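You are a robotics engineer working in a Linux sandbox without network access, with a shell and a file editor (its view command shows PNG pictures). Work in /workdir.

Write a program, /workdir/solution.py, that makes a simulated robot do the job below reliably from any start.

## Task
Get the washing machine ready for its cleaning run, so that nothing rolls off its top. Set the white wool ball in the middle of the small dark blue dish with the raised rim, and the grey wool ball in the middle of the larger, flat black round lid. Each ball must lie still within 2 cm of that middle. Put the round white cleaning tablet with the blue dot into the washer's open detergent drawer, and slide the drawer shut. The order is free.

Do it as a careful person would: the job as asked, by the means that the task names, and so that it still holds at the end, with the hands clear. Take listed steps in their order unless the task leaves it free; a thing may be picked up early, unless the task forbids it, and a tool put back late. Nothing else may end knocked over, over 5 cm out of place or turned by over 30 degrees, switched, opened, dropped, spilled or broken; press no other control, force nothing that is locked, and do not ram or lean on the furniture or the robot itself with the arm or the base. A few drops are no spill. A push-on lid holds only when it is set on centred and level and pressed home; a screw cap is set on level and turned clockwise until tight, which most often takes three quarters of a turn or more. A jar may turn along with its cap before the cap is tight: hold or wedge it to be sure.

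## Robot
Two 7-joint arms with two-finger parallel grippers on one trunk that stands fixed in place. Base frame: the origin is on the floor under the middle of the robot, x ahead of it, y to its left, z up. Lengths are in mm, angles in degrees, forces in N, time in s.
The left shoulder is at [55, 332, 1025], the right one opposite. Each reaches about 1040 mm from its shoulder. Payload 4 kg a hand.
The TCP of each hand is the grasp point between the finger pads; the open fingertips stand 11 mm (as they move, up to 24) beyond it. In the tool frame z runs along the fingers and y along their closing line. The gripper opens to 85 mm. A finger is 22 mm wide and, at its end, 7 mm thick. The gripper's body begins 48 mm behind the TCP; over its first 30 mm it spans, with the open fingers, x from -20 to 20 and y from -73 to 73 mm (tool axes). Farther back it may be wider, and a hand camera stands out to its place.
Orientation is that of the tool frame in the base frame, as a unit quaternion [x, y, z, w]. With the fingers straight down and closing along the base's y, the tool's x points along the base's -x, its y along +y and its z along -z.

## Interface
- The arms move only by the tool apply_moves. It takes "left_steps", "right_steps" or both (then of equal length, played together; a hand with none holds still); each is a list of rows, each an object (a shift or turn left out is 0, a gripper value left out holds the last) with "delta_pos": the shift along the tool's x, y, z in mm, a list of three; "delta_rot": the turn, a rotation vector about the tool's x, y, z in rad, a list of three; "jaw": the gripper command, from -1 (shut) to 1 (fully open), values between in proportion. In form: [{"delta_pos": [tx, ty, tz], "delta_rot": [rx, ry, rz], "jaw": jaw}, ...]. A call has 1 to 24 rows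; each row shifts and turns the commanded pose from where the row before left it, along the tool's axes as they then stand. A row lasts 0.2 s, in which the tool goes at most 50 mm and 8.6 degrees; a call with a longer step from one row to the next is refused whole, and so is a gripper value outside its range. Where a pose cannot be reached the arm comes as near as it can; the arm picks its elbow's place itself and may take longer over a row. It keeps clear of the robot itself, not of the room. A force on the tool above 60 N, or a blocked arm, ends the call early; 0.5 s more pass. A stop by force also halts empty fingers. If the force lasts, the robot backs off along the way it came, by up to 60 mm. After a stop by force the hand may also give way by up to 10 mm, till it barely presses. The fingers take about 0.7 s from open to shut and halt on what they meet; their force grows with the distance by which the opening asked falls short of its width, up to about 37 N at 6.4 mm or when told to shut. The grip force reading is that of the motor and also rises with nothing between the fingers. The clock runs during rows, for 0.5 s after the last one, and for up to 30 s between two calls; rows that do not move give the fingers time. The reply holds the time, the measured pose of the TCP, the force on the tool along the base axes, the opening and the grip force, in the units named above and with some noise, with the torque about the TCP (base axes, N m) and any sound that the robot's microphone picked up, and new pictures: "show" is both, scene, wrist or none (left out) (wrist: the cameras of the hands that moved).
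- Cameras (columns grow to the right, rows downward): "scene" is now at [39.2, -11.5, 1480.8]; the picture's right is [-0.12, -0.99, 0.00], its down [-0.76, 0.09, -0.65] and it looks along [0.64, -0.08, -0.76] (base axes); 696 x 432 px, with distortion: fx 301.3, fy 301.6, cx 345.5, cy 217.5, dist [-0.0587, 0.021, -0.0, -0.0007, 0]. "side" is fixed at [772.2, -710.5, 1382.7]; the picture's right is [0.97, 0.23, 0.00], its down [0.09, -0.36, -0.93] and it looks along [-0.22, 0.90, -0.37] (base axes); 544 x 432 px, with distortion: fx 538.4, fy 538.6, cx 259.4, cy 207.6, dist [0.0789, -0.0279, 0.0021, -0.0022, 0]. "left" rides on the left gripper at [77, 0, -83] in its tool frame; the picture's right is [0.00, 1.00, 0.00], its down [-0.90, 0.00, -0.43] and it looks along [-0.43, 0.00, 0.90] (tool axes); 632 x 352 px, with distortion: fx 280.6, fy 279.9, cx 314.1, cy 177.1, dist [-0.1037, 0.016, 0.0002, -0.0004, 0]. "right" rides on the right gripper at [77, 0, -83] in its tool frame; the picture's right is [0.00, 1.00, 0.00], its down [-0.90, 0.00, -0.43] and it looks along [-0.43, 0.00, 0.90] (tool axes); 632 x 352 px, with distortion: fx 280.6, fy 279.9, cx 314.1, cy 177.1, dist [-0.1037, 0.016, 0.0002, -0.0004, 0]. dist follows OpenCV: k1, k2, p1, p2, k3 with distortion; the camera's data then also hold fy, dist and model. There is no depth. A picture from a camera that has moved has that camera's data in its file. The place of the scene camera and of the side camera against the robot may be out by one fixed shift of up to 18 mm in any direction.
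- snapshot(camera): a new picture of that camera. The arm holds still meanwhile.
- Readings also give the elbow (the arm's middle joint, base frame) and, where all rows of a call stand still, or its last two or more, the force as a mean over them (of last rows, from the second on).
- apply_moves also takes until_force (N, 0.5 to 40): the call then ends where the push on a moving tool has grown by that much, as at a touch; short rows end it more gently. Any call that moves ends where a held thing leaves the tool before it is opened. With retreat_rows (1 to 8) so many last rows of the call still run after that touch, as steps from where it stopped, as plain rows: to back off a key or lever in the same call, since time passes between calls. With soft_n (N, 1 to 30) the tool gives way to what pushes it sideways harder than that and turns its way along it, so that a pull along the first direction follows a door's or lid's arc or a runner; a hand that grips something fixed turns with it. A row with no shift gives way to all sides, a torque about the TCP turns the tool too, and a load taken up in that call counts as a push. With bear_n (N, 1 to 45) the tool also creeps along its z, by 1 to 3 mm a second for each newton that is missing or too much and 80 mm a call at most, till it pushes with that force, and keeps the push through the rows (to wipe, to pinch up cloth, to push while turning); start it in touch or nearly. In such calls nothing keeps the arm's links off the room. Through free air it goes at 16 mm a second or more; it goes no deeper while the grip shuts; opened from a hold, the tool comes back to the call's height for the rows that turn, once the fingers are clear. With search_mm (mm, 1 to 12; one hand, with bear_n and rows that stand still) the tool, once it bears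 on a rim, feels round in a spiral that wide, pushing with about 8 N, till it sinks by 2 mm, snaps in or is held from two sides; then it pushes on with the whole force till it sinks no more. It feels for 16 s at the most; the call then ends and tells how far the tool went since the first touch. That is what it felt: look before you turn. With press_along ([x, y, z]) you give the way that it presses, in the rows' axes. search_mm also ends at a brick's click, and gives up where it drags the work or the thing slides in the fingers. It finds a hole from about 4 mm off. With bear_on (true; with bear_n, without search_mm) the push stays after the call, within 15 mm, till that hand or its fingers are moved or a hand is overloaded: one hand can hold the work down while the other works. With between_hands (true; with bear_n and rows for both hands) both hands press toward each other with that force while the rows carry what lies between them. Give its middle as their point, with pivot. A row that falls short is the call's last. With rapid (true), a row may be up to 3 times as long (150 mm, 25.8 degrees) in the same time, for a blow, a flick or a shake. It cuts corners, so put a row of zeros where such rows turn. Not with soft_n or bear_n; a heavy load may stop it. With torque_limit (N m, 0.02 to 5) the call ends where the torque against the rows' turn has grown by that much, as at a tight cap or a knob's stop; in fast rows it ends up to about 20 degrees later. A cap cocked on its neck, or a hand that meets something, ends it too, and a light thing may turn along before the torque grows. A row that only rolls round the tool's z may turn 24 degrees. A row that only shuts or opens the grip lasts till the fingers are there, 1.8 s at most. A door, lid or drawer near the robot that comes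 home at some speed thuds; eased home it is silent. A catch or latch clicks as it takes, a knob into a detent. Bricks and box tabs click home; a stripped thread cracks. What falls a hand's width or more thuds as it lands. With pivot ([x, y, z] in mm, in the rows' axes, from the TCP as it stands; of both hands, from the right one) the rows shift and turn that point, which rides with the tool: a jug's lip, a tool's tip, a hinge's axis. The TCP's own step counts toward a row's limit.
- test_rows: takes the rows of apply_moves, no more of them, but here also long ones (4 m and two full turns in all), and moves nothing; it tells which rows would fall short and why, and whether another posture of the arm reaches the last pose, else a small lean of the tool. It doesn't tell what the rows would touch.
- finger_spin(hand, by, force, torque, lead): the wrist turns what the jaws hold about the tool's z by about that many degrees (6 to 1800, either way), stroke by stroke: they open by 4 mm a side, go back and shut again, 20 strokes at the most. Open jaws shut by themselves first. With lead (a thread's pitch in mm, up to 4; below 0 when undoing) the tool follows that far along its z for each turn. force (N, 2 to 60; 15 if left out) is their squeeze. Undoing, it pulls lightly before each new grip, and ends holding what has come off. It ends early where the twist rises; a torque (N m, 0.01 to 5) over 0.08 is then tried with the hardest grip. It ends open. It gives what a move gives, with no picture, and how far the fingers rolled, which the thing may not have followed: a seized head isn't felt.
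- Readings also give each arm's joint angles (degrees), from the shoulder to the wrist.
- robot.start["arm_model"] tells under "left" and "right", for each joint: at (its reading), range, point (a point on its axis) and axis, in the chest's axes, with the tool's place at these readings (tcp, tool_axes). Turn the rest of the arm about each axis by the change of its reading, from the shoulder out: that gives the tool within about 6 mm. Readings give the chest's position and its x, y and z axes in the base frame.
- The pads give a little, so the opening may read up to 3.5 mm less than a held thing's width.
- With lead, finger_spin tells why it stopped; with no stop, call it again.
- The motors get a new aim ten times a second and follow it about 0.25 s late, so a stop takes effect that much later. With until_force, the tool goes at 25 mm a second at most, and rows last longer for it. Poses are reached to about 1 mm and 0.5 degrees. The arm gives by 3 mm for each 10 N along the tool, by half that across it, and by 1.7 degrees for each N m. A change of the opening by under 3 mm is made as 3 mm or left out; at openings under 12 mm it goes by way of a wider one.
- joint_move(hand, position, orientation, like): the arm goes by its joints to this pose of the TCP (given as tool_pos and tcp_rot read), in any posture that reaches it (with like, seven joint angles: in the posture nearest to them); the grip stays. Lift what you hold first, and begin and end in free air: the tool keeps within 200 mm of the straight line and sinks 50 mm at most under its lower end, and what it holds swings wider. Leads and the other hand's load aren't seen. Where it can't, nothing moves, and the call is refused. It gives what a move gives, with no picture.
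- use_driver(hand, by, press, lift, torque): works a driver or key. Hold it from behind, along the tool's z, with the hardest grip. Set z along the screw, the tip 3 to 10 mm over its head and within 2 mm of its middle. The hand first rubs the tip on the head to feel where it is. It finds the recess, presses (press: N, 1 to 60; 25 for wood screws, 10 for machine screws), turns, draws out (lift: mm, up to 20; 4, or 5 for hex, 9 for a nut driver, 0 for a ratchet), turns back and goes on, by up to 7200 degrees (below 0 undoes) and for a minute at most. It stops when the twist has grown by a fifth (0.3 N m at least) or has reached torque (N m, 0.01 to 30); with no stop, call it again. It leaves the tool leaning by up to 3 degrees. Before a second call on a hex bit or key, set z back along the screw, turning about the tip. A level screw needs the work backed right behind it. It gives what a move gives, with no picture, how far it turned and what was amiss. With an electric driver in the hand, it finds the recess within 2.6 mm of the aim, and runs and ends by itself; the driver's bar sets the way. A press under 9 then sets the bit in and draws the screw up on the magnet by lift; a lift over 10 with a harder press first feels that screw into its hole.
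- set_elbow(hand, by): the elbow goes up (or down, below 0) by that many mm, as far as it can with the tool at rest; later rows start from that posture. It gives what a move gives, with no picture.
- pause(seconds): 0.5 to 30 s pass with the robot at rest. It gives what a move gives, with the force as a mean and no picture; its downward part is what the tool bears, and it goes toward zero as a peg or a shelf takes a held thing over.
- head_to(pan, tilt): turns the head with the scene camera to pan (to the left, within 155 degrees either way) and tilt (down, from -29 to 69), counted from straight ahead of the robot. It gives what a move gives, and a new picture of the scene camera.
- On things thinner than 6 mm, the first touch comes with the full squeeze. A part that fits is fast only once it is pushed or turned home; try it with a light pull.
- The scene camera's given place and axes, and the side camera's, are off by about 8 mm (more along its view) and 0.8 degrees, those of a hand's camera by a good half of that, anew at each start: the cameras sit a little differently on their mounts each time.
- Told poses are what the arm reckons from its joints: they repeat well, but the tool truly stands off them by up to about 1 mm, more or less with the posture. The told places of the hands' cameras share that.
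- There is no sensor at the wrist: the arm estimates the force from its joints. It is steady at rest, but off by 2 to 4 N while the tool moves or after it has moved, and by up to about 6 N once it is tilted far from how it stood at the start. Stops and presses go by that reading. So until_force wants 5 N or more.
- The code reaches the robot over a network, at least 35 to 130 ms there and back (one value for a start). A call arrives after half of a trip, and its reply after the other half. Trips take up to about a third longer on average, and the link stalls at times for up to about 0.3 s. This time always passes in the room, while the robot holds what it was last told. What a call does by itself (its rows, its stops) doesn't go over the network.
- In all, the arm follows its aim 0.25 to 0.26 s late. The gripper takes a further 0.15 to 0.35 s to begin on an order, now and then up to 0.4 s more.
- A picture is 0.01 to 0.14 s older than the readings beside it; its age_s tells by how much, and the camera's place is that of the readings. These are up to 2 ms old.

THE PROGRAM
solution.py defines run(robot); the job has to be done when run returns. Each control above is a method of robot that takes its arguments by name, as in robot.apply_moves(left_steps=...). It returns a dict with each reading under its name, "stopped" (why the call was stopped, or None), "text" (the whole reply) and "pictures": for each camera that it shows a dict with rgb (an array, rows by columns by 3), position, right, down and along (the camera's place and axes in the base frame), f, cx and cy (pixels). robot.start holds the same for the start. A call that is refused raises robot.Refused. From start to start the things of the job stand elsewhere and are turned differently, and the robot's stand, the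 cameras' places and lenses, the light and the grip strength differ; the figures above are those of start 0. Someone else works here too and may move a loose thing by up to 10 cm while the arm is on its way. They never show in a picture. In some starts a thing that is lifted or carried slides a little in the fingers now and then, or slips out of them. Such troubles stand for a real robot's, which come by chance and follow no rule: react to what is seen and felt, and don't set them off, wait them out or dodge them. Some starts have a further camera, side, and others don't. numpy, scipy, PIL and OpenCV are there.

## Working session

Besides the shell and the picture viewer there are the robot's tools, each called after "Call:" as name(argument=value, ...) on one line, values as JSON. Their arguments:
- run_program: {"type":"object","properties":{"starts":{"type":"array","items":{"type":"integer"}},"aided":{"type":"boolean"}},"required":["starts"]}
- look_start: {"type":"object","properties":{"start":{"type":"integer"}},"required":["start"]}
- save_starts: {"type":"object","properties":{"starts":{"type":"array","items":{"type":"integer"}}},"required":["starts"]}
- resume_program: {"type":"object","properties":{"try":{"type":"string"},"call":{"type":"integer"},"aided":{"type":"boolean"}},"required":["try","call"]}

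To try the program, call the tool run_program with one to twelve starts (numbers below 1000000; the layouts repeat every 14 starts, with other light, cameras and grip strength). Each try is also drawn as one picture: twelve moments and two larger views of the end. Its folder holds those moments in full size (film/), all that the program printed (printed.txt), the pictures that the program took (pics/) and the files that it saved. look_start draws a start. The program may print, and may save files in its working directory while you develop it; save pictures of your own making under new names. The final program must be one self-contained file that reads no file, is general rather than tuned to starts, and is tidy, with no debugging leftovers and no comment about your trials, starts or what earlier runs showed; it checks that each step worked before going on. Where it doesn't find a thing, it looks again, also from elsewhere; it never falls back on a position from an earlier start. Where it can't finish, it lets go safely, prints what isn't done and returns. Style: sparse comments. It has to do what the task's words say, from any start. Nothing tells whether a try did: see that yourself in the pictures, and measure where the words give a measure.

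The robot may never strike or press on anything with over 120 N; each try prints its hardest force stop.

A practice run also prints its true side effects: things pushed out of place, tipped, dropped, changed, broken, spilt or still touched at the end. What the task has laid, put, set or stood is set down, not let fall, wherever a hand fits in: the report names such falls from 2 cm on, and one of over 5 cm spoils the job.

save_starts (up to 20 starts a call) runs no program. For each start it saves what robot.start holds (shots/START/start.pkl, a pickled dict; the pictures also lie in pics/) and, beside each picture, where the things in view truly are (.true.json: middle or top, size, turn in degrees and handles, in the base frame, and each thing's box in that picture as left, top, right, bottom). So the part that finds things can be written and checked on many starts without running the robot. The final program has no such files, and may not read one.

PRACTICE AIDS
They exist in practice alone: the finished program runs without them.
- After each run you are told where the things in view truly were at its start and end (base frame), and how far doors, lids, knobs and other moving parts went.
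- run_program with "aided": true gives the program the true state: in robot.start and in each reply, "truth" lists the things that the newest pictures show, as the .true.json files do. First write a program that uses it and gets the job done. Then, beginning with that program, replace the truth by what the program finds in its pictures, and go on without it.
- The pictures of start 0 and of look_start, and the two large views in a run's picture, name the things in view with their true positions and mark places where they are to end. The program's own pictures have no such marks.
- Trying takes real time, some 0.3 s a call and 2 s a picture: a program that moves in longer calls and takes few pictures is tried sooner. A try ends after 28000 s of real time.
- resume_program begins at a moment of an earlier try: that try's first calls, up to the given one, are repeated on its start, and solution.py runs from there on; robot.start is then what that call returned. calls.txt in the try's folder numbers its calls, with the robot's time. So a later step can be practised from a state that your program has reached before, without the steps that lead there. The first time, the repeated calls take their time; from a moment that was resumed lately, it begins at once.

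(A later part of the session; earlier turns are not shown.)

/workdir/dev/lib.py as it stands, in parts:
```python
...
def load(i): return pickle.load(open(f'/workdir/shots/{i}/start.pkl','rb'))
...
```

```bash
cd /workdir; cat dev/src/d_job.py
```

```text
PARKED = {'left': make_pose((320, 500, 1230), 20, 25), 'right': make_pose((330, -500, 1230), 20, -25)}
# Places to look from: the hand, its point in the washer's frame, its tilt and its heading.
SURVEY = [('left', point, 60, -15) for point in ((90, -170, 1235), (90, -230, 1235), (110, -200, 1290), (90, -260, 1290))]
LOOKOUTS = [('left', (60, -40, 1200), 25, 0), ('left', (240, -40, 1200), 40, -10), ('left', (240, -140, 1260), 45, -35),
            ('right', (0, -280, 1240), 30, 15), ('right', (40, -480, 1290), 45, 25)]
CARRY_STEP = 16.0
CARRY_HEIGHT = 1032.0
SEAT_TOLERANCE = 11.0
GOALS = {'tablet': 'tablet in the drawer', 'drawer': 'drawer shut',
         'grey ball': 'grey ball on the lid', 'white ball': 'white ball in the dish'}


def is_parked(arm):
    return np.abs(arm.pose - PARKED[arm.side]).max() < 10


def ball_grasp_stages(poses):
    return [poses, shifted(poses, 28 * UP), backed_off(poses, 45), backed_off(poses, 90)]


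def ball_seat_stages(poses):
    return [poses, shifted(poses, 26 * UP), short_of(poses), backed_off(poses, 45), backed_off(poses, 90)]


def short_of(pose):
    """Where a hand with a ball in it can see the place that the ball goes to."""
    axes = tool_axes(pose)
    moved = shifted(pose, 26 * UP)
    moved[..., :2] -= (15 + 55 * axes[..., 2:, 0]) * unit(axes[..., :2, 0])
    return moved


def tablet_grasp(pose):
    """From a pose at the tablet's middle, the one where the closing fingers just clear what it lies on."""
    axes = tool_axes(pose)
    return backed_off(pose, ((fingertip_drop(axes, 44) - 6) / -axes[..., 2, 2])[..., None])


def tablet_stages(poses):
    return [shifted(tablet_grasp(poses), height * UP) for height in (0, 40, 110)]


class Job:
    def __init__(self, robot):
        self.robot = robot
        self.left, self.right = self.arms = Arm(robot, 'left'), Arm(robot, 'right')
        self.lookouts = cycle([SURVEY, LOOKOUTS])
        self.room = None
        self.scene_shift = None
        self.done = set()

    def travel(self, arm, goal, step=40.0):
        arm.move(*(self.room.route(arm, goal) if self.room else [goal]), step=step)

    def park(self, arm):
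        if not is_parked(arm):
            self.travel(arm, PARKED[arm.side])

    def go(self, arm, goal):
        self.park(self.left if arm is self.right else self.right)
        self.travel(arm, goal, CARRY_STEP if arm.held else 40.0)

    def scene(self, pan=0, tilt=45):
        return View(self.robot.head_to(pan=pan, tilt=tilt)['pictures']['scene'], self.scene_shift)

    def look_over_top(self, washer, lookouts):
        views = []
        for arm in self.arms:
            poses = [make_pose(washer.to_base(point), *lean) for side, point, *lean in lookouts if side == arm.side]
            snaps = [arm.snap() for pose in poses if self.attempt(self.go, arm, pose)]
            views += arm.views(snaps) if snaps else []
        return views

    def look_at_drawer(self, washer):
        self.travel(self.left, make_pose(washer.to_base((-130, 0, 1130)), 35, 0))
        return self.left.look()

    def survey(self):
        for arm in (self.right, self.left):
            self.park(arm)
        for pan, tilt in ((0, 45), (15, 52), (-15, 40)):
            scene = self.scene(pan, tilt)
            rough = find_washer(scene, (540, 200, 0), 260, 10, range(-12, 13, 4), False)
            if rough:
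                break
        else:
            raise Setback('the washer is not in sight')
        tops = self.look_over_top(rough, SURVEY)
        if len(tops) < 3:
            raise Setback('the top of the washer is not clear to see')
        self.left.move(make_pose(rough.to_base((-90, -60, 1235)), 45, -5))
        front = self.look_at_drawer(rough)
        washer = find_washer(front, rough.origin, 48, 4, rough.yaw + np.array([-2, 0, 2]), True)
        if washer is None:
            raise Setback('the drawer is not clear to see')
        self.scene_shift = measure_scene_shift(scene, washer)
        scene.position += self.scene_shift @ scene.axes
        self.room = Room(washer)
        self.room.set_clutter(find_clutter(tops, washer))
        self.find_all([scene, front, *tops])

    def find_all(self, views):
        washer = self.room.washer
        places = patch(washer.to_base((*TOP_EXTENT.mean(0), 0)), 370, 5)
        places = places[washer.covers(places)]

        def found(name, count):
            centres = resting_centres(name, places, self.room.things)
            return list(islice(find_things(name, views, centres, washer), count))

        for name in ('dish', 'lid', 'tablet'):
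            for centre, _ in found(name, name not in self.done):
                self.room.note(name, centre)
        balls = found('white ball', 2)
        shades = [shade for _, shade in balls]
        divide = np.mean(shades) if len(balls) == 2 and max(shades) > 1.25 * min(shades) else WHITE_FROM
        for centre, shade in balls[::-1]:
            self.room.note('white ball' if shade > divide else 'grey ball', centre)

    def search(self):
        """Looks over the whole top again."""
        for arm in self.arms:
            self.park(arm)
        washer = self.room.washer
        scene, front = self.scene(), self.look_at_drawer(washer)
        if 'tablet' not in self.done and self.tablet_in_drawer(front):
            self.done.add('tablet')
        self.find_all([scene, front, *self.look_over_top(washer, next(self.lookouts))])

    def place_of(self, name):
        if name not in self.room.things:
            raise Setback(f'the {name} is not in sight')
        return self.room.things[name]

    def sight(self, view, name):
        """Finds a thing anew; returns how far it is from where it was thought to be."""
        known, room = self.place_of(name), self.room
        places = patch(known, 132, 3)
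        free = room.washer.covers(places, 10)
        for other, centre in room.things.items():
            if other != name and (other in RESTS) == (name in RESTS) and 'tablet' not in (name, other):
                free &= np.linalg.norm((places - centre)[:, :2], axis=1) > 1.5 * SIZES[other][0]
        centres = resting_centres(name, places[free], room.things)
        for centre, _ in find_things(name, [view], centres, room.washer, known):
            room.note(name, centre)
            return flat_distance(centre, known)
        raise Setback(f'the {name} is not where it was')

    def take_tablet(self):
        arm = self.right
        arm.set_opening(FULL_OPENING)
        for _ in range(5):
            cost, pose = self.room.best_pose(arm, self.place_of('tablet'), 66, ['tablet'], range(0, 41, 4),
                                             (120, 90, 60, 150, 30, 0, -30), tablet_stages)
            if np.isinf(cost):
                raise Setback('there is no room to take the tablet')
            self.go(arm, tablet_stages(pose)[2])
            if self.sight(arm.look(), 'tablet') > 12:
                continue
            pose[:3] = self.place_of('tablet')
            arm.move(tablet_stages(pose)[1], step=25)
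            arm.set_opening(66)
            if self.sight(arm.look(), 'tablet') < 8:
                break
        else:
            raise Setback('the tablet does not keep still')
        pose[:3] = self.place_of('tablet')
        grasp = tablet_grasp(pose)
        arm.move(shifted(grasp, 22 * UP), step=12)
        arm.move(grasp, step=5, until_force=10)
        arm.grip('tablet')
        del self.room.things['tablet']
        arm.move(shifted(grasp, 36 * UP), step=10)
        arm.check_grip()

    def over_drawer(self, height):
        washer = self.room.washer
        return self.right.upright(washer.to_base((PANEL_BACK + 42 - washer.opening, 0, height)), washer.yaw + 180)

    def load_tablet(self):
        arm, washer = self.right, self.room.washer
        self.take_tablet()
        self.go(arm, arm.upright(washer.to_base((75, 0, CARRY_HEIGHT)), washer.yaw + 180))
        arm.move(self.over_drawer(CARRY_HEIGHT), step=CARRY_STEP)
        down = DRAWER_FLOOR + 9 + HELD_AT['tablet'][2]
        arm.move(self.over_drawer(down + 60), step=CARRY_STEP)
        if not arm.feel(self.over_drawer(down + 10), 8, 5):
            arm.feel(self.over_drawer(down - 5), 6, 2)
        arm.check_grip()
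        if arm.pose[2] > down + 16:
            raise Setback('the tablet is held up above the floor of the drawer')
        arm.release(64)
        arm.move(self.over_drawer(down + 60), self.over_drawer(CARRY_HEIGHT), step=20)
        if not self.tablet_in_drawer(arm.look()):
            raise Setback('the tablet is not seen in the drawer')

    def tablet_in_drawer(self, view):
        washer = self.room.washer
        places = washer.to_base(patch([30 - washer.opening, 0, DRAWER_FLOOR + 9], 90, 3))
        inside = np.abs(washer.to_local(places)[:, 1]) < 60
        return any(find_things('tablet', [view], places[inside], washer))

    def shut_drawer(self):
        arm, washer = self.right, self.room.washer

        def at_handle(opening, height=HANDLE_HEIGHT):
            return arm.upright(washer.to_base((HANDLE_FRONT - 11 - opening, 0, height)), washer.yaw + 180)

        def opening_felt():
            return HANDLE_FRONT - 11 - washer.to_local(arm.pose[:3])[0]

        clear = washer.opening + 25
        self.go(arm, at_handle(clear, CARRY_HEIGHT))
        arm.set_opening(0)
        arm.move(at_handle(clear, 930), step=25)
        arm.move(at_handle(clear), step=5, until_force=10)
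        arm.feel(at_handle(10), 40, 5)
        for force in (22, 40):
            home = arm.feel(at_handle(-45), force, 1.6) and opening_felt() < 4.5
            if home:
                break
        felt = max(opening_felt(), 0)
        NOTES.append(('felt', opening_felt()))
        arm.move(at_handle(felt + 30), at_handle(felt + 30, CARRY_HEIGHT), step=20)
        arm.set_opening(FULL_OPENING)
        self.park(arm)
        seen, support = find_opening(self.look_at_drawer(washer), washer)
        NOTES.append(('opening', seen, support))
        washer.opening = seen if seen > felt + 16 and support > 0.5 else felt
        if not home or washer.opening > felt:
            raise Setback(f'the drawer stands open by {washer.opening:.0f} mm')

    def seat_of(self, name):
        rest = RESTS[name]
        return np.r_[self.place_of(rest)[:2], TOP + SIZES[rest][2] + BALL_RADIUS]

    def plan_seat(self, arm, name):
        return self.room.best_pose(arm, self.seat_of(name) - BALL_SINK * UP, FULL_OPENING, [name, RESTS[name]],
                                   range(20, 71, 5), (0, -20, 20), ball_seat_stages)

    def plan_grasp(self, name):
        """The cost, the arm and the pose of the best way to take a ball."""
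        plans = []
        for arm in self.arms:
            cost, pose = self.room.best_pose(arm, self.place_of(name) - BALL_SINK * UP, FULL_OPENING, [name], range(10, 76, 5),
                                             (0, -20, 20), ball_grasp_stages)
            plans.append((cost + self.plan_seat(arm, name)[0] + 8 * is_parked(arm), arm, pose))
        return min(plans, key=lambda plan: plan[0])

    def take_ball(self, name):
        for _ in range(4):
            cost, arm, pose = self.plan_grasp(name)
            if np.isinf(cost):
                raise Setback(f'there is no room to take the {name}')
            self.go(arm, backed_off(pose, 90))
            if self.sight(arm.look(), name) > 12:
                continue
            pose[:2] = self.place_of(name)[:2]
            arm.move(backed_off(pose, 45), step=15)
            if self.sight(arm.look(), name) < 8:
                break
        else:
            raise Setback(f'the {name} does not keep still')
        pose[:2] = self.place_of(name)[:2]
        arm.move(backed_off(pose, 30), pose, step=12)
        arm.grip(name)
        del self.room.things[name]
        arm.move(shifted(pose, 28 * UP), step=8)
        arm.check_grip()
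        return arm

    def set_ball(self, arm, name):
        rest = RESTS[name]
        for _ in range(4):
            cost, pose = self.plan_seat(arm, name)
            if np.isinf(cost):
                raise Setback(f'there is no room over the {rest}')
            self.go(arm, short_of(pose))
            if self.sight(arm.look(), rest) > 12:
                continue
            overhang = tool_axes(pose) @ HELD_AT[name]
            pose[:2] = (self.seat_of(name) - overhang)[:2]
            arm.move(shifted(pose, 26 * UP), step=CARRY_STEP)
            view = arm.look()
            if share_in_sight(view, rest, self.place_of(rest)) < 0.4 or self.sight(view, rest) < 8:
                break
        else:
            raise Setback(f'the {rest} does not keep still')
        pose[:2] = (self.seat_of(name) - overhang)[:2]
        self.leave(arm, pose)

    def leave(self, arm, pose):
        """Lowers what the hand holds to the pose, lets go and draws back."""
        name = arm.held
        arm.feel(shifted(pose, -4 * UP), 6, 2)
        arm.check_grip()
        self.room.note(name, resting_centres(name, pose, self.room.things)[0])
        arm.release(56)
        if name in RESTS:
            arm.set_opening(75)
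            arm.move(shifted(pose, 8 * UP), step=5)
            arm.set_opening(FULL_OPENING)
        arm.move(backed_off(arm.aim, 84), step=14)

    def offset_in(self, view, name):
        self.sight(view, RESTS[name])
        self.sight(view, name)
        NOTES.append(('miss', name, flat_distance(self.place_of(name), self.seat_of(name))))
        return flat_distance(self.place_of(name), self.seat_of(name))

    def seat_ball(self, name):
        if flat_distance(self.place_of(name), self.seat_of(name)) < 30:
            _, arm, pose = self.plan_grasp(name)
            self.go(arm, backed_off(pose, 90))
        else:
            arm = self.move_ball(name)
        for _ in range(3):
            before = self.place_of(name)
            self.robot.pause(seconds=2)
            if self.offset_in(arm.look(), name) > SEAT_TOLERANCE:
                arm = self.move_ball(name)
            elif flat_distance(before, self.place_of(name)) < 5:
                return
        raise Setback(f'the {name} does not stay in the middle')

    def move_ball(self, name):
        arm = self.take_ball(name)
        self.set_ball(arm, name)
        return arm

    def put_down(self, arm):
        """Leaves what the hand holds on the nearest free spot of the top."""
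        washer, name = self.room.washer, arm.held
        places = patch(np.r_[arm.pose[:2], TOP + BALL_RADIUS - BALL_SINK], 400, 20)
        places = places[washer.covers(places, -60)]
        for place in places[np.argsort(np.linalg.norm(places - arm.pose[:3], axis=1))]:
            pose = np.r_[place, arm.pose[3:]]
            if self.room.margins(arm, np.array(ball_grasp_stages(pose)), FULL_OPENING).min() > 10:
                self.go(arm, shifted(pose, 30 * UP))
                self.leave(arm, pose if name in RESTS else shifted(pose, -3.5 * UP))
                return
        raise Setback(f'there is no free spot for the {name}')

    def withdraw(self):
        """Empties the hands and takes them out of the way."""
        for arm in self.arms:
            arm.settle()
            if not arm.holds():
                arm.release(max(arm.opening, 75 if arm.held in RESTS else 60))
            if arm.pose[2] < CARRY_HEIGHT + 30:
                rise = max(CARRY_HEIGHT - arm.pose[2], 5 if arm.held else 70)
                arm.move(backed_off(arm.pose, min(rise / -arm.axes[2, 2], 160)), step=CARRY_STEP)
            if arm.held:
                self.put_down(arm)
            arm.set_opening(FULL_OPENING)
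        for arm in self.arms:
            self.park(arm)

    def review(self):
        """With the hands clear, takes back each ball that the head does not see in its place."""
        self.withdraw()
        view = self.scene()
        for name in self.done & set(RESTS):
            self.done.discard(name)
            if self.attempt(self.offset_in, view, name) and flat_distance(self.place_of(name), self.seat_of(name)) < 14:
                self.done.add(name)

    def attempt(self, step, *arguments):
        try:
            step(*arguments)
        except (Setback, self.robot.Refused) as trouble:
            print(f'Setback: {trouble}')
            return False
        return True

    def finish(self, goal, step, *arguments):
        for _ in range(3):
            if goal in self.done:
                return
            if self.attempt(step, *arguments):
                self.done.add(goal)
                return
            self.room.failed_poses += [arm.pose for arm in self.arms]
            if self.attempt(self.withdraw):
                self.attempt(self.search)

    def work(self):
        if not any(self.attempt(self.survey) for _ in range(3)):
            return
        for _ in range(3):
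            self.finish('tablet', self.load_tablet)
            if 'tablet' in self.done:
                self.finish('drawer', self.shut_drawer)
            for name in RESTS:
                self.finish(name, self.seat_ball, name)
            self.attempt(self.review)
            if self.done == set(GOALS):
                return


def run(robot):
    job = Job(robot)
    job.work()
    missing = [text for goal, text in GOALS.items() if goal not in job.done]
    print('Not done: ' + '; '.join(missing) if missing else 'The washer is ready.')
```

```bash
cd /workdir; cat dev/src/z_dev.py dev/src/y_sabotage.py dev/tr.sh dev/sab.sh dev/build.sh; ls runs; ls runs/012_start0
```

```text
import pickle as _pickle, traceback as _tb, sys as _sys
_run = run


class _Spy:
    def __init__(self, robot):
        self._r = robot; self.start = robot.start; self.Refused = robot.Refused; self.log = []; self.out = open('trace.txt', 'w'); self.last = {}; self.truth = {}; self.n = 0

    def __getattr__(self, name):
        fn = getattr(self._r, name)

        def call(**kw):
            for note in NOTES:
                print('      ', *[np.round(x, 2) if not isinstance(x, (str, type(None))) else x for x in note], file=self.out)
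            NOTES.clear()
            f = _sys._getframe(1); where = []
            while f:
                if f.f_code.co_name not in ('play', 'move', 'follow', 'travel', 'go', 'snap', 'look', 'run', 'call', '<module>', '_run', 'attempt', 'finish', 'work', '<genexpr>') and 'Job' in f.f_globals: where.append(f'{f.f_code.co_name}:{f.f_lineno}')
                f = f.f_back
            self.n += 1
            try:
                r = fn(**kw)
            except Exception as e:
                print(self.n, name, 'REFUSED', e, file=self.out); raise
            side = 'left' if 'left_steps' in kw or kw.get('camera') == 'left' else 'right'
            if 'left_tool_pos' in r: self.last = {k: v for k, v in r.items() if k not in ('pictures', 'truth')}
            line = f"{self.n} {name[:5]} {'<'.join(where[:3])}"
            if name in ('apply_moves', 'pause'):
                for h in ([side] if name == 'apply_moves' else ['left', 'right']):
                    line += f" t={r['t']:.1f} {h[0]} p={r[h + '_tool_pos']} F={r[h + '_force']} w={r[h + '_width']} g={r[h + '_gripper_force']}"
                extra = [l for l in r['text'].split('\n') if not l.startswith(('t:', 'left_', 'right_', 'chest', 'head', 'left joints', 'right joints', 'stopped'))]
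                line += f" stop={r['stopped'] and r['stopped'][:110]} | {' '.join(extra)[:300]}"
            print(line, file=self.out)
            for t in r.get('truth') or []:
                if t['name'] in ('dryer ball', 'soap coaster', 'black lid', 'washer cleaning tablet') and 'centre' in t:
                    seen = self.truth.setdefault(t['name'], [])
                    if not any(np.abs(np.subtract(t['centre'], c)).max() < 1.5 for c in seen):
                        seen.append(t['centre']); print('    TRUE', t['name'], t['centre'], file=self.out)
            for cam, pic in (r.get('pictures') or {}).items():
                self.log.append(dict(n=self.n, tag=where, cam=cam, pic=pic, truth=r.get('truth'), reading=self.last))
            self.out.flush()
            return r
        return call


def run(robot):
    spy = _Spy(robot)
    try:
        _run(spy)
    except Exception:
        print(_tb.format_exc()[-700:])
    finally:
        for note in NOTES: print('      ', note, file=spy.out)
        spy.out.close()
        _pickle.dump(spy.log, open('log.pkl', 'wb'))


_SC = {}
_LAYOUT = {}
_todo = []
_take_tablet, _play, _init = Job.take_tablet, Arm.play, Job.__init__


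def _job_init(self, robot):
    _init(self, robot)
    c = [t['centre'] for t in robot.start['truth'] if t['name'] == 'washer cleaning tablet'][0]
    _todo[:] = _SC.get(min(_LAYOUT, key=lambda i: flat_distance(c, _LAYOUT[i])), []); Arm.job = self


def _take(self):
    _take_tablet(self)
    if _todo and _todo[0][0] == 'tablet':
        _, rest, off = _todo.pop(0); arm = self.right
        pose = arm.aim.copy(); pose[:2] = self.room.things[rest][:2] + off
        self.go(arm, pose); arm.set_opening(70); arm.settle(); arm.set_opening(GRIP); arm.look()
        raise Setback(f'TEST drop over {rest} {off}')


def _playing(self, rows, **options):
    if _todo and self.held and _todo[0][0] == self.held and len(rows) > 6 and not options:
        _, where = _todo.pop(0); k = min(int(len(rows) * where), len(rows) - 1)
        _play(self, rows[:k] + [dict(rows[k], jaw=1)] + rows[k + 1:k + 4]); self.aim = self.pose; self.look(); self.robot.pause(seconds=3); self.robot.head_to(pan=0, tilt=45)
        return f'TEST drop at {self.pose[:3].round()}'
    return _play(self, rows, **options)


Job.take_tablet, Arm.play, Job.__init__ = _take, _playing, _job_init
# tr.sh RUN FROM TO
sed -n "/^$2 /,/^$3 /p" /workdir/runs/$1/trace.txt | grep -v "^ *\(try\|shade\|fit\|sharp\)" | sed 's/ apply / /; s/<\(move_ball\|load_tablet\|seat_ball\):[0-9]*//g; s/ stop=None | //; s/\.0\([],]\)/\1/g; s/washer cleaning //' | cut -c1-${4:-150}
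cd /workdir/dev
python - "$1" <<'P'
import sys,lib,glob
s=open('src/y_sabotage.py').read()
L={i:[t['centre'][:2] for t in lib.truth(i) if t['name']=='washer cleaning tablet'][0] for i in range(14)}
s=s.replace('_SC = {}','_SC = '+sys.argv[1]).replace('_LAYOUT = {}','_LAYOUT = '+repr(L))
open('../solution.py','w').write(''.join(open(f).read() for f in sorted(glob.glob('src/[a-e]_*.py')))+s+open('src/z_dev.py').read())
P
cd /workdir/dev; cat src/[a-e]_*.py src/z_dev.py > ../solution.py; python -m py_compile ../solution.py && wc -l ../solution.py
002_start0
003_start14
003_start15
003_start16
003_start17
003_start18
003_start19
003_start20
003_start21
003_start22
003_start23
003_start24
003_start25
004_start0
005_start0
006_start0
007_start0
008_start0
008_start7
009_start1
009_start11
009_start2
009_start3
009_start4
009_start7
010_start11
010_start5
010_start6
010_start7
010_start8
010_start9
011_start10
011_start12
011_start13
011_start16
011_start17
011_start8
012_start0
012_start12
012_start6
012_start9
calls.txt
film
film.png
log.pkl
pics
printed.txt
solution.py
trace.txt
```

```bash
cd /workdir; cat dev/src/b_*.py
```

```text
class View:
    """A picture with its camera; shift corrects the camera's place along its own axes."""

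    def __init__(self, picture, shift=None):
        self.axes = np.array([picture['right'], picture['down'], picture['along']], float)
        self.position = np.array(picture['position'], float)
        if shift is not None:
            self.position += shift @ self.axes
        self.focal = np.array([picture['f'], picture.get('fy', picture['f'])], float)
        self.middle = np.array([picture['cx'], picture['cy']], float)
        self.distortion = np.array(picture.get('dist', np.zeros(5)), float)
        self.rgb = cv2.GaussianBlur(np.asarray(picture['rgb'], np.float32), (0, 0), 0.7)
        self.grey = self.rgb.mean(2)
        self.log_rgb, self.light = np.log(self.rgb + 12), np.log(self.grey + 12)
        self.open = np.ones(self.grey.shape, np.float32)

    def project(self, points):
        local = (np.asarray(points, float) - self.position) @ self.axes.T
        x, y = (local[..., i] / np.maximum(local[..., 2], 1.0) for i in (0, 1))
        k1, k2, p1, p2, k3 = self.distortion
        r2 = np.minimum(x * x + y * y, 3.0)
        gain = 1 + r2 * (k1 + r2 * (k2 + r2 * k3))
        bent = np.stack([x * gain + 2 * p1 * x * y + p2 * (r2 + 2 * x * x),
                         y * gain + 2 * p2 * x * y + p1 * (r2 + 2 * y * y)], axis=-1)
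        return np.clip(bent * self.focal + self.middle, -5000, 5000)

    def rays(self, pixels):
        """Directions with unit depth."""
        plain = (np.reshape(pixels, (-1, 1, 2)) - self.middle) / self.focal
        straight = cv2.undistortPointsIter(plain, np.eye(3), self.distortion, None, None,
                                           (cv2.TERM_CRITERIA_COUNT, 20, 0))[:, 0]
        return (np.c_[straight, np.ones(len(straight))] @ self.axes).reshape(np.shape(pixels)[:-1] + (3,))

    def on_level(self, pixel, height):
        ray = self.rays(pixel)
        return self.position + ray * (height - self.position[2]) / ray[2]

    def scale(self, points):
        """Pixels for each mm at these points."""
        return self.focal[0] / np.maximum((np.asarray(points) - self.position) @ self.axes[2], 30.0)

    def hide(self, points):
        hull = cv2.convexHull(np.round(self.project(points)).astype(np.int32))
        cv2.fillConvexPoly(self.open, hull, 0.0)

    def sees(self, pixels):
        return sample(self.open, pixels) > 0.99

    def slopes(self, blur):
        """The direction of the edges as a doubled angle, faded out where they are faint."""
        smooth = cv2.GaussianBlur(self.light, (0, 0), blur)
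        gx, gy = (cv2.Sobel(smooth, cv2.CV_32F, i, 1 - i, scale=blur / 8) for i in (1, 0))
        return np.dstack([gx * gx - gy * gy, 2 * gx * gy]) / (gx * gx + gy * gy + 0.012 ** 2)[..., None]


def sample(image, pixels):
    flat = np.reshape(pixels, (-1, 2)).astype(np.float32)
    grid = np.pad(flat, ((0, -len(flat) % 256), (0, 0))).reshape(-1, 256, 2)
    values = cv2.remap(image, grid, None, cv2.INTER_LINEAR).reshape(-1, *image.shape[2:])
    return values[:len(flat)].reshape(np.shape(pixels)[:-1] + image.shape[2:])


def image_edges(view, points, tangents):
    """Pixels of an outline and its normals there."""
    pixels = view.project(points)
    along = unit(view.project(points + tangents) - pixels)
    return pixels, np.stack([-along[..., 1], along[..., 0]], axis=-1)


def seen_mean(values, seen):
    """The mean of the values in sight, marked down where many are hidden."""
    return (values * seen).sum(-1) / np.sqrt(np.maximum(seen.sum(-1), 1) * seen.shape[-1])


def outline_score(view, slopes, points, tangents):
    """How well edges run along each outline, -1 to 1."""
    pixels, normals = image_edges(view, points, tangents)
    nx, ny = normals[..., 0], normals[..., 1]
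    slope = sample(slopes, pixels)
    return seen_mean(slope[..., 0] * (nx * nx - ny * ny) + slope[..., 1] * 2 * nx * ny, view.sees(pixels))


def fit_outline(view, outline, guess, reach, polarity=0, slop=1.2):
    """Fits the parameters of outline() to the edges within reach (pixels).

    Returns them, the share of the outline that is in sight, and the share of that which lies on an edge.
    """
    values = np.array(guess, float)
    for span in (reach, max(reach / 2, 3.0), 3.0):
        pixels, normals = image_edges(view, *outline(values))
        offsets = np.arange(-span - 1, span + 1.01, 0.5)
        lines = pixels[:, None] + offsets[:, None] * normals[:, None]
        seen = view.sees(lines).all(1)
        if seen.sum() < 8:
            return values, 0.0, 0.0
        profile = sample(view.grey, lines)
        steps = (profile[:, 4:] - profile[:, :-4]) / (profile.max(1, keepdims=True) + 12)
        steps = np.maximum(polarity * steps, 0) if polarity else np.abs(steps)
        offsets = offsets[2:-2]
        peak = (steps * np.exp(-0.5 * (offsets / span) ** 2)).argmax(1)
        near = np.abs(offsets - offsets[peak][:, None]) <= 1.5
        strength = (steps * near).max(1)
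        weights = (np.maximum(steps - 0.7 * strength[:, None], 0) + 1e-9) * near
        edges = pixels + normals * ((weights * offsets).sum(1) / weights.sum(1))[:, None]
        trust = seen * np.minimum(strength / 0.12, 1)

        def misses(trial):
            return np.sum((view.project(outline(trial)[0]) - edges) * normals, axis=1)

        start = values
        values = least_squares(lambda trial: np.r_[trust * misses(trial), 0.02 * (trial - start)], start,
                               loss='cauchy', f_scale=span / 4, max_nfev=15).x
    crisp = strength > 0.02 + 1.5 * np.minimum(steps[:, 0], steps[:, -1])
    on_edge = seen & crisp & (np.abs(misses(values)) < slop)
    return values, seen.mean(), on_edge.sum() / seen.sum()


def line_outline(lines, spacing):
    points, tangents = [], []
    for a, b in np.array(lines, float):
        count = max(int(np.linalg.norm(b - a) / spacing), 2)
        points.extend(a + (b - a) * (np.arange(count)[:, None] + 0.5) / count)
        tangents.extend([unit(b - a)] * count)
    return np.array(points), np.array(tangents)


def round_outline(name, centres, eye, count=48):
    """The silhouette of a ball or an upright cylinder, seen from the eye."""
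    radius, height, _ = SIZES[name]
    angles = np.linspace(0, 2 * np.pi, count, endpoint=False)[:, None]
    centres = np.asarray(centres)[..., None, :]
    toward = eye - centres
    if name in RESTS:
        axis = unit(toward)
        first = unit(np.cross(axis, [0.0, 1.0, 0.0]))
        outward = np.cos(angles) * first + np.sin(angles) * np.cross(axis, first)
        ratio = np.minimum(radius / np.linalg.norm(toward, axis=-1, keepdims=True), 0.9)
        return centres + radius * (ratio * axis + np.sqrt(1 - ratio ** 2) * outward), np.cross(axis, outward)
    outward = np.cos(angles) * [1, 0, 0] + np.sin(angles) * [0, 1, 0]
    wall_in_sight = np.sum(outward * toward, axis=-1, keepdims=True) > radius
    points = centres + radius * outward + np.where(wall_in_sight, -0.5, 0.5) * height * UP
    return points, np.broadcast_to(np.cross(UP, outward), points.shape)


def mirrored(lines):
    return lines + [((b[0], -b[1], b[2]), (a[0], -a[1], a[2])) for a, b in lines]


DISPLAY = [(-22.5, -377, 943), (-22.5, -477, 943), (-32, -477, 911), (-32, -377, 911)]
BODY_EDGES = [np.concatenate(parts) for parts in zip(
    line_outline([((-30, 117, 967), (700, 117, 967)), ((725, 100, 968), (725, -400, 968)),
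                  ((-55, -110, 853), (-55, -560, 853))], 22),
    line_outline([((1, -95, 950), (1, 95, 950)), ((-5, -106, 960), (-45, -106, 855))], 8),
    line_outline(list(zip(DISPLAY, DISPLAY[1:] + DISPLAY[:1])), 7))]
DRAWER_EDGES = line_outline(mirrored([
    ((4.5, 0, 958), (4.5, 92, 958)), ((-52, 52, 850), (-52, 92, 850)), ((-15, 100, 952), (-48, 100, 856)),
    ((-81, 0, 877), (-81, 38, 877)), ((-69, 0, 877), (-69, 32, 877)), ((-70, 51, 878), (-52, 51, 882)),
    ((10, 87, 918), (70, 87, 918))]), 7)
FINGER_EDGES = line_outline(mirrored([
    ((10.5, -48.2, 8.2), (10.5, -44.2, 8.2)), ((6.5, -42.65, 10.6), (-6.5, -42.65, 10.6)),
    ((-10.7, -42.65, 6), (-10.7, -42.65, -20))]), 1)


def measure_camera_shift(pictures, point, axes):
    """The error in a hand camera's told place, from the open fingers in its pictures; None if they are unclear.

    The point and the axes are those of the tool in the last picture.
    """
    view = View({**pictures[-1], 'rgb': np.mean([picture['rgb'] for picture in pictures], axis=0)})
    points, tangents = point + FINGER_EDGES[0] @ axes.T, FINGER_EDGES[1] @ axes.T
    shifts = lattice(15, 1.5, 3)
    pixels, normals = image_edges(view, points - (shifts @ view.axes)[:, None], tangents)
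    contrast = np.tanh(sample(view.light, pixels - 2.5 * normals) - sample(view.light, pixels + 2.5 * normals)).mean(1)
    shift, _, support = fit_outline(view, lambda s: (points - s @ view.axes, tangents),
                                    shifts[contrast.argmax()], 4, polarity=-1)
    return shift if support > 0.75 else None


def hide_fingers(view, point, axes, opening):
    half, grown = opening / 2, (FULL_OPENING - opening) / 5
    parts = [((-13, 13), (half - 2, half + 11), (-30, 13 + grown)),
             ((-15, 15), (half + 3, half + 18), (-30, 5 + grown)),
             ((-20, 20), (half - 2, 80), (-60, -22 + grown))]
    for side, part in product((-1, 1), parts):
        view.hide(point + (np.array(list(product(*part))) * [1, side, 1]) @ axes.T)


def hide_held(view, name, point, axes, opening):
    radii = [37, opening / 2 + 3, 37] if name in RESTS else [27, 27, 22]
    view.hide(point + (HELD_AT[name] + unit(lattice(3, 1, 3)) * radii) @ axes.T)


def washer_outline(washer, lift=0.0):
    points = np.vstack([BODY_EDGES[0], DRAWER_EDGES[0] - [washer.opening, 0, 0]])
    return washer.to_base(points) + lift * UP, np.vstack([BODY_EDGES[1], DRAWER_EDGES[1]]) @ washer.axes.T


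def find_opening(view, washer, lift=0.0):
    """How far the drawer stands open, and how well the picture bears that out."""
    def outline(opening):
        return (washer.to_base(DRAWER_EDGES[0] - np.multiply.outer(opening, [1, 0, 0]) + lift * UP),
                DRAWER_EDGES[1] @ washer.axes.T)

    openings = np.arange(-6, DRAWER_TRAVEL + 6, 2.0)
    best = openings[outline_score(view, view.slopes(1.5), *outline(openings[:, None])).argmax()]
    (opening,), _, support = fit_outline(view, lambda values: outline(values[0]), [best], 3)
    return opening, support


def find_washer(view, around, span, step, yaws, level_known):
    """The washer within span of a place, or None."""
    slopes = view.slopes(2.2)
    places = patch(around, span, step)
    best = (-1.0, None)
    for yaw in yaws:
        turned = Washer(0, 0, yaw, 0)
        points = turned.to_base(BODY_EDGES[0]) + places[:, None]
        score = outline_score(view, slopes, points, BODY_EDGES[1] @ turned.axes.T)
        if score.max() > best[0]:
            best = (score.max(), Washer(*places[score.argmax(), :2], yaw, 0))
    rough = best[1]

    def outline(values):
        return washer_outline(Washer(*values[:4]), 0.0 if level_known else values[4])

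    guess = [*rough.origin[:2], rough.yaw, find_opening(view, rough)[0], 0.0]
    for reach in (8, 4):
        guess, seen, support = fit_outline(view, outline, guess, reach)
        guess[3] = find_opening(view, Washer(*guess[:4]), guess[4])[0]
    return Washer(*guess[:4]) if seen > 0.4 and support > 0.5 else None


def measure_scene_shift(view, washer):
    """The error in the scene camera's told place, from the washer as a hand has seen it."""
    points, tangents = washer_outline(washer)
    shifts = lattice(42, 6, 3)
    score = outline_score(view, view.slopes(2.2), points - (shifts @ view.axes)[:, None], tangents)
    return fit_outline(view, lambda s: (points - s @ view.axes, tangents), shifts[score.argmax()], 5)[0]


def resting_centres(name, places, things):
    """Where the middle of a thing is when it lies on the top at these places."""
    places = np.atleast_2d(places)[:, :2]
    level = np.full(len(places), TOP + SIZES[name][1] / 2)
    if name not in RESTS.values():
        for rest in set(RESTS.values()) & set(things):
            level += SIZES[rest][2] * (np.linalg.norm(places - things[rest][:2], axis=1) < SIZES[rest][0])
    return np.c_[places, level]


def disc(name, centres, eye, share, count=16):
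    """Points that lie this share of the way from a thing's middle to its silhouette."""
    middles = np.asarray(centres)[..., None, :]
    return middles + share * (round_outline(name, centres, eye, count)[0] - middles)


def share_in_sight(view, name, centre):
    return view.sees(view.project(disc(name, centre, view.position, 1.12, 32))).mean()


def blueness(view):
    red, green, blue = np.moveaxis(view.log_rgb, 2, 0)
    return np.minimum(green, blue) - red


def dot_likeness(view, centres):
    angles = np.linspace(0, 2 * np.pi, 10, endpoint=False)
    ring = np.c_[np.cos(angles), np.sin(angles), np.zeros(10)]
    dot, rim = (view.project(centres[:, None] + 9 * UP + radius * ring) for radius in (4, 15))
    blue = blueness(view)
    around = np.sort(np.where(view.sees(rim), sample(blue, rim), np.inf), axis=1)[:, -2]
    plausible = view.sees(dot).all(1) & (sample(view.grey, rim).mean(1) > sample(view.grey, dot).mean(1))
    return np.tanh(2.5 * np.maximum(sample(blue, dot).mean(1) - around, 0)) * plausible


def likeness(view, name, centres):
    """How much the picture looks like the thing at each of these places, 0 to 1."""
    if name == 'tablet':
        return dot_likeness(view, centres)
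    if name in RESTS:
        slopes = view.slopes(np.clip(np.median(view.scale(centres)) * BALL_RADIUS / 14, 1, 3))
        return np.maximum(outline_score(view, slopes, *round_outline(name, centres, view.position, 32)), 0)
    inner, outer = (view.project(disc(name, centres, view.position, share, 24)) for share in (0.88, 1.12))
    seen = view.sees(inner) & view.sees(outer)
    return seen_mean(np.tanh(np.maximum(sample(view.light, outer) - sample(view.light, inner), 0)), seen)


def sharpness(view, name, centres):
    """How much of a ball's silhouette lies on a crisp step that keeps steady along short arcs, 0 to 1."""
    arcs = int(np.clip(0.7 * BALL_RADIUS * np.median(view.scale(centres)), 8, 36))
    pixels, normals = image_edges(view, *round_outline(name, centres, view.position, 4 * arcs))
    lines = pixels[..., None, :] + np.linspace(-3.75, 3.75, 4)[:, None] * normals[..., None, :]
    jumps = np.einsum('...kc,k->...c', sample(view.log_rgb, lines), [0.5, -1.5, 1.5, -0.5]).reshape(-1, arcs, 4, 3)
    step, scatter = np.linalg.norm(jumps.mean(2), axis=-1), np.linalg.norm(jumps.std(2), axis=-1)
    return seen_mean(step / (step + 2 * scatter + 0.03), view.sees(pixels).reshape(-1, arcs, 4).all(2))


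def shade_of(view, name, centre, washer):
    """The thing's brightness against the washer's top around it, and how strongly it is tinted."""
    ground = patch(np.r_[centre[:2], TOP], 160, 12)
    face = np.concatenate([disc(name, centre, view.position, share) for share in (0.25, 0.5, 0.7, 0.8, 0.88)])
    own, top = (sample(view.rgb, pixels)[view.sees(pixels)] + 6
                for pixels in map(view.project, (face, ground[washer.covers(ground, 60)])))
    if min(len(own), len(top)) < 4:
        return np.nan, np.nan
    own /= np.median(top[top.mean(1) >= 0.5 * np.percentile(top.mean(1), 85)], axis=0)
    colour = np.median(own, axis=0)
    return np.percentile(own.mean(1), 15 if name in RESTS.values() else 80), colour.max() / colour.min()


def pinpoint(view, name, centre, expected):
    """The thing's middle as one picture has it, close to a place; None if it is not there."""
    scale = view.scale(centre)
    if name in RESTS:
        near = patch(centre, 13, np.clip(1 / scale, 0.7, 2))
        scores = sharpness(view, name, near)
        NOTES.append(('sharp', name, near[scores.argmax()], scores.max()))
        return near[scores.argmax()] if scores.max() > (0.4 if expected else 0.46) else None
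    near = patch(centre, 14, 2.0)
    centre = near[likeness(view, name, near).argmax()]
    if name == 'tablet':
        if dot_likeness(view, centre[None])[0] < 0.4:
            return None
        points = patch(centre, 13, 1.0)
        blue = sample(blueness(view), view.project(points + 9 * UP))
        return points[blue > (np.median(blue) + blue.max()) / 2].mean(0)
    place, seen, support = fit_outline(view, lambda xy: round_outline(name, np.r_[xy, centre[2]], view.position),
                                       centre[:2], max(3, 9 * scale), polarity=1, slop=max(1.2, 1.5 * scale))
    NOTES.append(('fit', name, place, seen, support))
    return np.r_[place, centre[2]] if seen > 0.3 and support > 0.5 else None


def find_things(name, views, centres, washer, last_seen=None):
    """Yields the middle and the brightness of each such thing near the centres, the likeliest first."""
    witnesses = min(len(views), 2 if name in RESTS else 1)
    scores = np.sort([likeness(view, name, centres) for view in views], axis=0)[1 - 2 * witnesses:].mean(0)
    expected = np.zeros(len(centres), bool) if last_seen is None else np.linalg.norm(centres - last_seen, axis=1) < 10
    scores[expected] *= 1.4
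    for _ in range(8):
        index = scores.argmax()
        if scores[index] < 0.45:
            return
        best, spent, sightings = centres[index], 0.7, []
        NOTES.append(('try', name, best, scores.max()))
        low, high, most_tint = np.multiply(COLOURS[name], (0.5, 1.3, 1.3) if expected[index] else 1)
        for view in views:
            centre = pinpoint(view, name, best, expected[index])
            if centre is None:
                continue
            shade, tint = shade_of(view, name, centre, washer)
            NOTES.append(('shade', name, shade, tint))
            if low < shade < high and tint < most_tint:
                sightings.append((centre, view.scale(centre) ** 2, shade))
        if len(sightings) >= witnesses:
            places, weights, shades = zip(*sightings)
            best, spent = np.average(places, axis=0, weights=weights), 1.7
            yield best, np.median(shades)
        scores[np.linalg.norm(centres - best, axis=1) < spent * SIZES[name][0]] = 0


NOTES = []


def stereo_points(main, others, washer):
    """Points on what stands on the washer, by matching the pictures over a range of depths."""
    def detail(view):
        return (view.rgb - cv2.GaussianBlur(view.rgb, (0, 0), 3)) * view.open[..., None]

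    def overlap(a, b):
        return cv2.boxFilter(cv2.transform(a * b, np.ones((1, 3), np.float32)), -1, (7, 7))

    rays = main.rays(np.dstack(np.meshgrid(*map(np.arange, main.grey.shape[::-1]))))
    coarse = cv2.resize(rays, None, fx=0.25, fy=0.25, interpolation=cv2.INTER_AREA)
    depths = 1 / np.linspace(1 / 900, 1 / 130, 110)
    own, theirs = detail(main), [detail(view) for view in others]
    energy = overlap(own, own)
    best, best_index = np.zeros_like(energy), np.zeros(energy.shape, np.int16)
    for index, depth in enumerate(depths):
        matches = []
        for view, image in zip(others, theirs):
            pixels = cv2.resize(view.project(main.position + depth * coarse).astype(np.float32), energy.shape[::-1])
            warped = cv2.remap(image, pixels, None, cv2.INTER_LINEAR)
            matches.append(overlap(own, warped) / np.sqrt((energy + 10) * (overlap(warped, warped) + 10)))
        match = (np.sum(matches, axis=0) - 0.7 * np.min(matches, axis=0)) / (len(others) - 0.7)
        best_index[match > best] = index
        best = np.maximum(best, match)
    best_index[(best < 0.8) | (energy < 50) | (cv2.erode(main.open, np.ones((15, 15)), borderValue=0) < 1)] = 0
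    cv2.filterSpeckles(best_index, 0, 60, 1)
    sharp = (best_index > 0) & (np.sum(own * own, axis=2) > 0.8 * energy)
    depth = depths[best_index[sharp]]
    points = main.position + rays[sharp] * depth[:, None]
    on_top = washer.covers(points, 40) & (points[:, 2] > TOP + 25)
    cells, which = np.unique(np.round(points[on_top] / 8), axis=0, return_inverse=True)
    area = np.bincount(which.ravel(), (depth[on_top] / main.focal[0]) ** 2, len(cells))
    return cells[area > 8] * 8


def find_clutter(views, washer):
    points = np.vstack([stereo_points(main, [view for view in views if view is not main], washer) for main in views])
    return points[cKDTree(points).query_ball_point(points, 25, return_length=True) >= 10]
```

```bash
cd /workdir; cat runs/012_start0/printed.txt; python - <<'P'
import pickle,numpy as np
L=pickle.load(open('runs/012_start0/log.pkl','rb'))
for e in L:
    r=e['reading']
    if not r: continue
    print(e['n'],e['cam'],e['tag'][:2],'L',np.round(r['left_tool_pos']),np.round(r['left_elbow']),np.round(r['left_joint angles']).astype(int))
P
```

```text
Setback: TEST drop over dish (0, 12)
Setback: the left arm was stopped: TEST drop at [ 590.  258. 1033.]
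Setback: the left arm was stopped: stopped in row 13 (left hand): the arm was blocked; the commanded pose is now the measured one
Setback: the left arm was stopped: stopped in row 3 (left hand): the arm was blocked; the commanded pose is now the measured one
Setback: the left arm was stopped: TEST drop at [ 626.   54. 1027.]
The washer is ready.
5 scene ['scene:842', 'survey:860'] L [ 320.  500. 1230.] [ -66.  382. 1423.] [-151   19 -138   86   17   88   -9]
7 left ['look_over_top:848', 'survey:866'] L [ 573.   58. 1236.] [  57.  300. 1445.] [-119   -3 -152   98   36   26  -44]
9 left ['look_over_top:848', 'survey:866'] L [ 573.   -2. 1236.] [  71.  261. 1440.] [-113   -9 -151   91   38   30  -50]
11 left ['look_over_top:848', 'survey:866'] L [ 593.   28. 1291.] [  73.  272. 1442.] [-120   -7 -152   83   23   35  -32]
13 left ['look_over_top:848', 'survey:866'] L [ 572.  -32. 1291.] [  75.  242. 1436.] [-111  -12 -150   78   29   39  -41]
16 left ['look_at_drawer:854', 'survey:870'] L [ 354.  227. 1130.] [   7.  492. 1410.] [-102   24 -156  117   41   67  -64]
20 right ['take_tablet:936', '_take:1199'] L [ 319.  499. 1230.] [ -31.  556. 1368.] [-108   36 -136   86   42  104  -40]
23 right ['take_tablet:941', '_take:1199'] L [ 319.  499. 1230.] [ -31.  556. 1368.] [-108   36 -136   86   42  104  -40]
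33 right ['_take:1203', 'load_tablet:960'] L [ 319.  499. 1230.] [ -31.  556. 1368.] [-108   36 -136   86   42  104  -40]
42 scene ['scene:842', 'search:903'] L [ 319.  499. 1230.] [ -31.  556. 1368.] [-108   36 -136   86   42  104  -40]
44 left ['look_at_drawer:854', 'search:903'] L [ 355.  226. 1130.] [   6.  489. 1411.] [-103   24 -156  117   41   67  -64]
46 left ['look_over_top:848', 'search:906'] L [ 576.   60. 1236.] [  51.  287. 1444.] [ -99   -5 -129   96   28   25  -37]
48 left ['look_over_top:848', 'search:906'] L [ 577.   -2. 1236.] [  61.  244. 1437.] [-102  -11 -136   91   29   27  -43]
50 left ['look_over_top:848', 'search:906'] L [ 597.   28. 1290.] [  67.  259. 1440.] [-109   -9 -138   82   17   34  -27]
52 left ['look_over_top:848', 'search:906'] L [ 577.  -32. 1291.] [  69.  228. 1433.] [-104  -13 -140   78   23   38  -37]
56 right ['take_tablet:936', '_take:1199'] L [ 320.  499. 1231.] [ -51.  520. 1384.] [-116   32 -135   86   37   99  -34]
59 right ['take_tablet:941', '_take:1199'] L [ 320.  499. 1230.] [ -51.  520. 1384.] [-116   32 -135   86   37   99  -34]
73 right ['load_tablet:972'] L [ 320.  499. 1231.] [ -51.  520. 1384.] [-116   32 -135   86   37   99  -34]
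87 left ['look_at_drawer:854', 'shut_drawer:1005'] L [ 356.  225. 1129.] [ -17.  467. 1415.] [-113   22 -161  117   37   63  -59]
89 left ['take_ball:1034', 'move_ball:1105'] L [ 705.  247. 1087.] [ 318.  206. 1334.] [-158  -42 -133   47  -34   85   18]
91 left ['take_ball:1038', 'move_ball:1105'] L [ 718.  249. 1042.] [ 329.  198. 1321.] [-157  -45 -133   51  -36   80   20]
97 left ['_playing:1210', 'set_ball:1056'] L [ 590.  258. 1033.] [ 197.  198. 1400.] [-141  -26 -128   87  -29   60   26]
99 scene ['_playing:1210', 'set_ball:1056'] L [ 590.  258. 1033.] [ 197.  198. 1400.] [-141  -26 -128   87  -29   60   26]
108 scene ['scene:842', 'search:903'] L [ 318.  498. 1229.] [ -73.  436. 1410.] [-136   24 -135   87   25   91  -19]
110 left ['look_at_drawer:854', 'search:903'] L [ 354.  225. 1129.] [ -42.  447. 1416.] [-125   22 -168  117   32   60  -53]
112 left ['look_over_top:848', 'search:906'] L [ 545.  187. 1199.] [ 108.  241. 1434.] [-127  -13 -134   72   -6   74   -9]
114 left ['look_over_top:848', 'search:906'] L [ 725.  190. 1200.] [ 217.  217. 1399.] [-149  -27 -142   61  -25   58   14]
116 left ['look_over_top:848', 'search:906'] L [ 727.   90. 1260.] [ 246.  215. 1385.] [-153  -31 -141   46  -45   70   36]
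119 right ['look_over_top:848', 'search:906'] L [ 319.  499. 1230.] [ -71.  397. 1420.] [-146   21 -137   87   19   89  -12]
121 right ['look_over_top:848', 'search:906'] L [ 319.  499. 1230.] [ -71.  397. 1419.] [-146   21 -137   87   19   89  -12]
124 left ['take_ball:1034', 'move_ball:1105'] L [ 787.  256. 1084.] [ 394.  273. 1275.] [-173  -53 -142   22  -42   92   31]
126 left ['take_ball:1038', 'move_ball:1105'] L [ 802.  251. 1042.] [ 401.  262. 1262.] [-171  -55 -141   26  -43   86   33]
142 left ['take_ball:1034', 'move_ball:1105'] L [ 653.  252. 1086.] [ 306.  161. 1322.] [-148  -44 -116   50  -37   94  -15]
144 left ['take_ball:1038', 'move_ball:1105'] L [ 664.  256. 1041.] [ 313.  155. 1312.] [-148  -46 -118   55  -38   87  -14]
150 left ['set_ball:1057', 'move_ball:1106'] L [ 533.  240. 1036.] [ 143.  107. 1372.] [-114  -33 -101   92  -26   64  -18]
152 left ['set_ball:1062', 'move_ball:1106'] L [ 557.  256. 1035.] [ 170.  110. 1367.] [-120  -35 -104   89  -28   64  -16]
160 left ['seat_ball:1098'] L [ 534.  241. 1097.] [ 137.  122. 1383.] [-114  -31  -99   83  -24   73  -20]
162 left ['take_ball:1034', 'move_ball:1105'] L [ 782.  174. 1075.] [ 321.  167. 1313.] [-151  -46 -128   50  -46   68   22]
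164 left ['take_ball:1038', 'move_ball:1105'] L [ 804.  171. 1036.] [ 341.  167. 1292.] [-153  -50 -131   49  -46   65   22]
170 left ['_playing:1210', 'set_ball:1056'] L [ 626.   54. 1027.] [ 207.  122. 1360.] [-129  -36 -129   74  -38   61   30]
172 scene ['_playing:1210', 'set_ball:1056'] L [ 626.   54. 1026.] [ 208.  122. 1360.] [-129  -36 -129   74  -38   61   30]
181 scene ['scene:842', 'search:903'] L [ 318.  499. 1231.] [ -65.  478. 1399.] [-125   28 -134   86   31   95  -26]
183 left ['look_at_drawer:854', 'search:903'] L [ 354.  225. 1130.] [ -32.  456. 1416.] [-120   22 -165  117   34   62  -55]
185 left ['look_over_top:848', 'search:906'] L [ 576.   58. 1234.] [  55.  291. 1444.] [-108   -4 -140   97   31   25  -40]
187 left ['look_over_top:848', 'search:906'] L [ 576.   -2. 1234.] [  68.  252. 1438.] [-108  -10 -144   91   34   29  -46]
189 left ['look_over_top:848', 'search:906'] L [ 596.   27. 1289.] [  72.  265. 1441.] [-116   -8 -146   82   20   35  -29]
191 left ['look_over_top:848', 'search:906'] L [ 577.  -32. 1290.] [  77.  238. 1435.] [-111  -12 -149   78   28   39  -40]
194 right ['take_ball:1034', 'move_ball:1105'] L [ 320.  498. 1230.] [ -61.  488. 1396.] [-123   29 -134   86   32   96  -28]
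197 right ['take_ball:1034', 'move_ball:1105'] L [ 320.  498. 1230.] [ -61.  488. 1396.] [-123   29 -134   86   32   96  -28]
199 right ['take_ball:1034', 'move_ball:1105'] L [ 320.  498. 1230.] [ -61.  488. 1396.] [-123   29 -134   86   32   96  -28]
201 right ['take_ball:1038', 'move_ball:1105'] L [ 320.  498. 1230.] [ -61.  488. 1396.] [-123   29 -134   86   32   96  -28]
207 right ['set_ball:1057', 'move_ball:1106'] L [ 320.  498. 1230.] [ -61.  488. 1396.] [-123   29 -134   86   32   96  -28]
209 right ['set_ball:1062', 'move_ball:1106'] L [ 320.  498. 1230.] [ -61.  488. 1396.] [-123   29 -134   86   32   96  -28]
217 right ['seat_ball:1098'] L [ 320.  498. 1230.] [ -61.  488. 1396.] [-123   29 -134   86   32   96  -28]
225 scene ['scene:842', 'review:1140'] L [ 319.  499. 1230.] [ -62.  489. 1395.] [-123   29 -134   86   32   96  -28]
```

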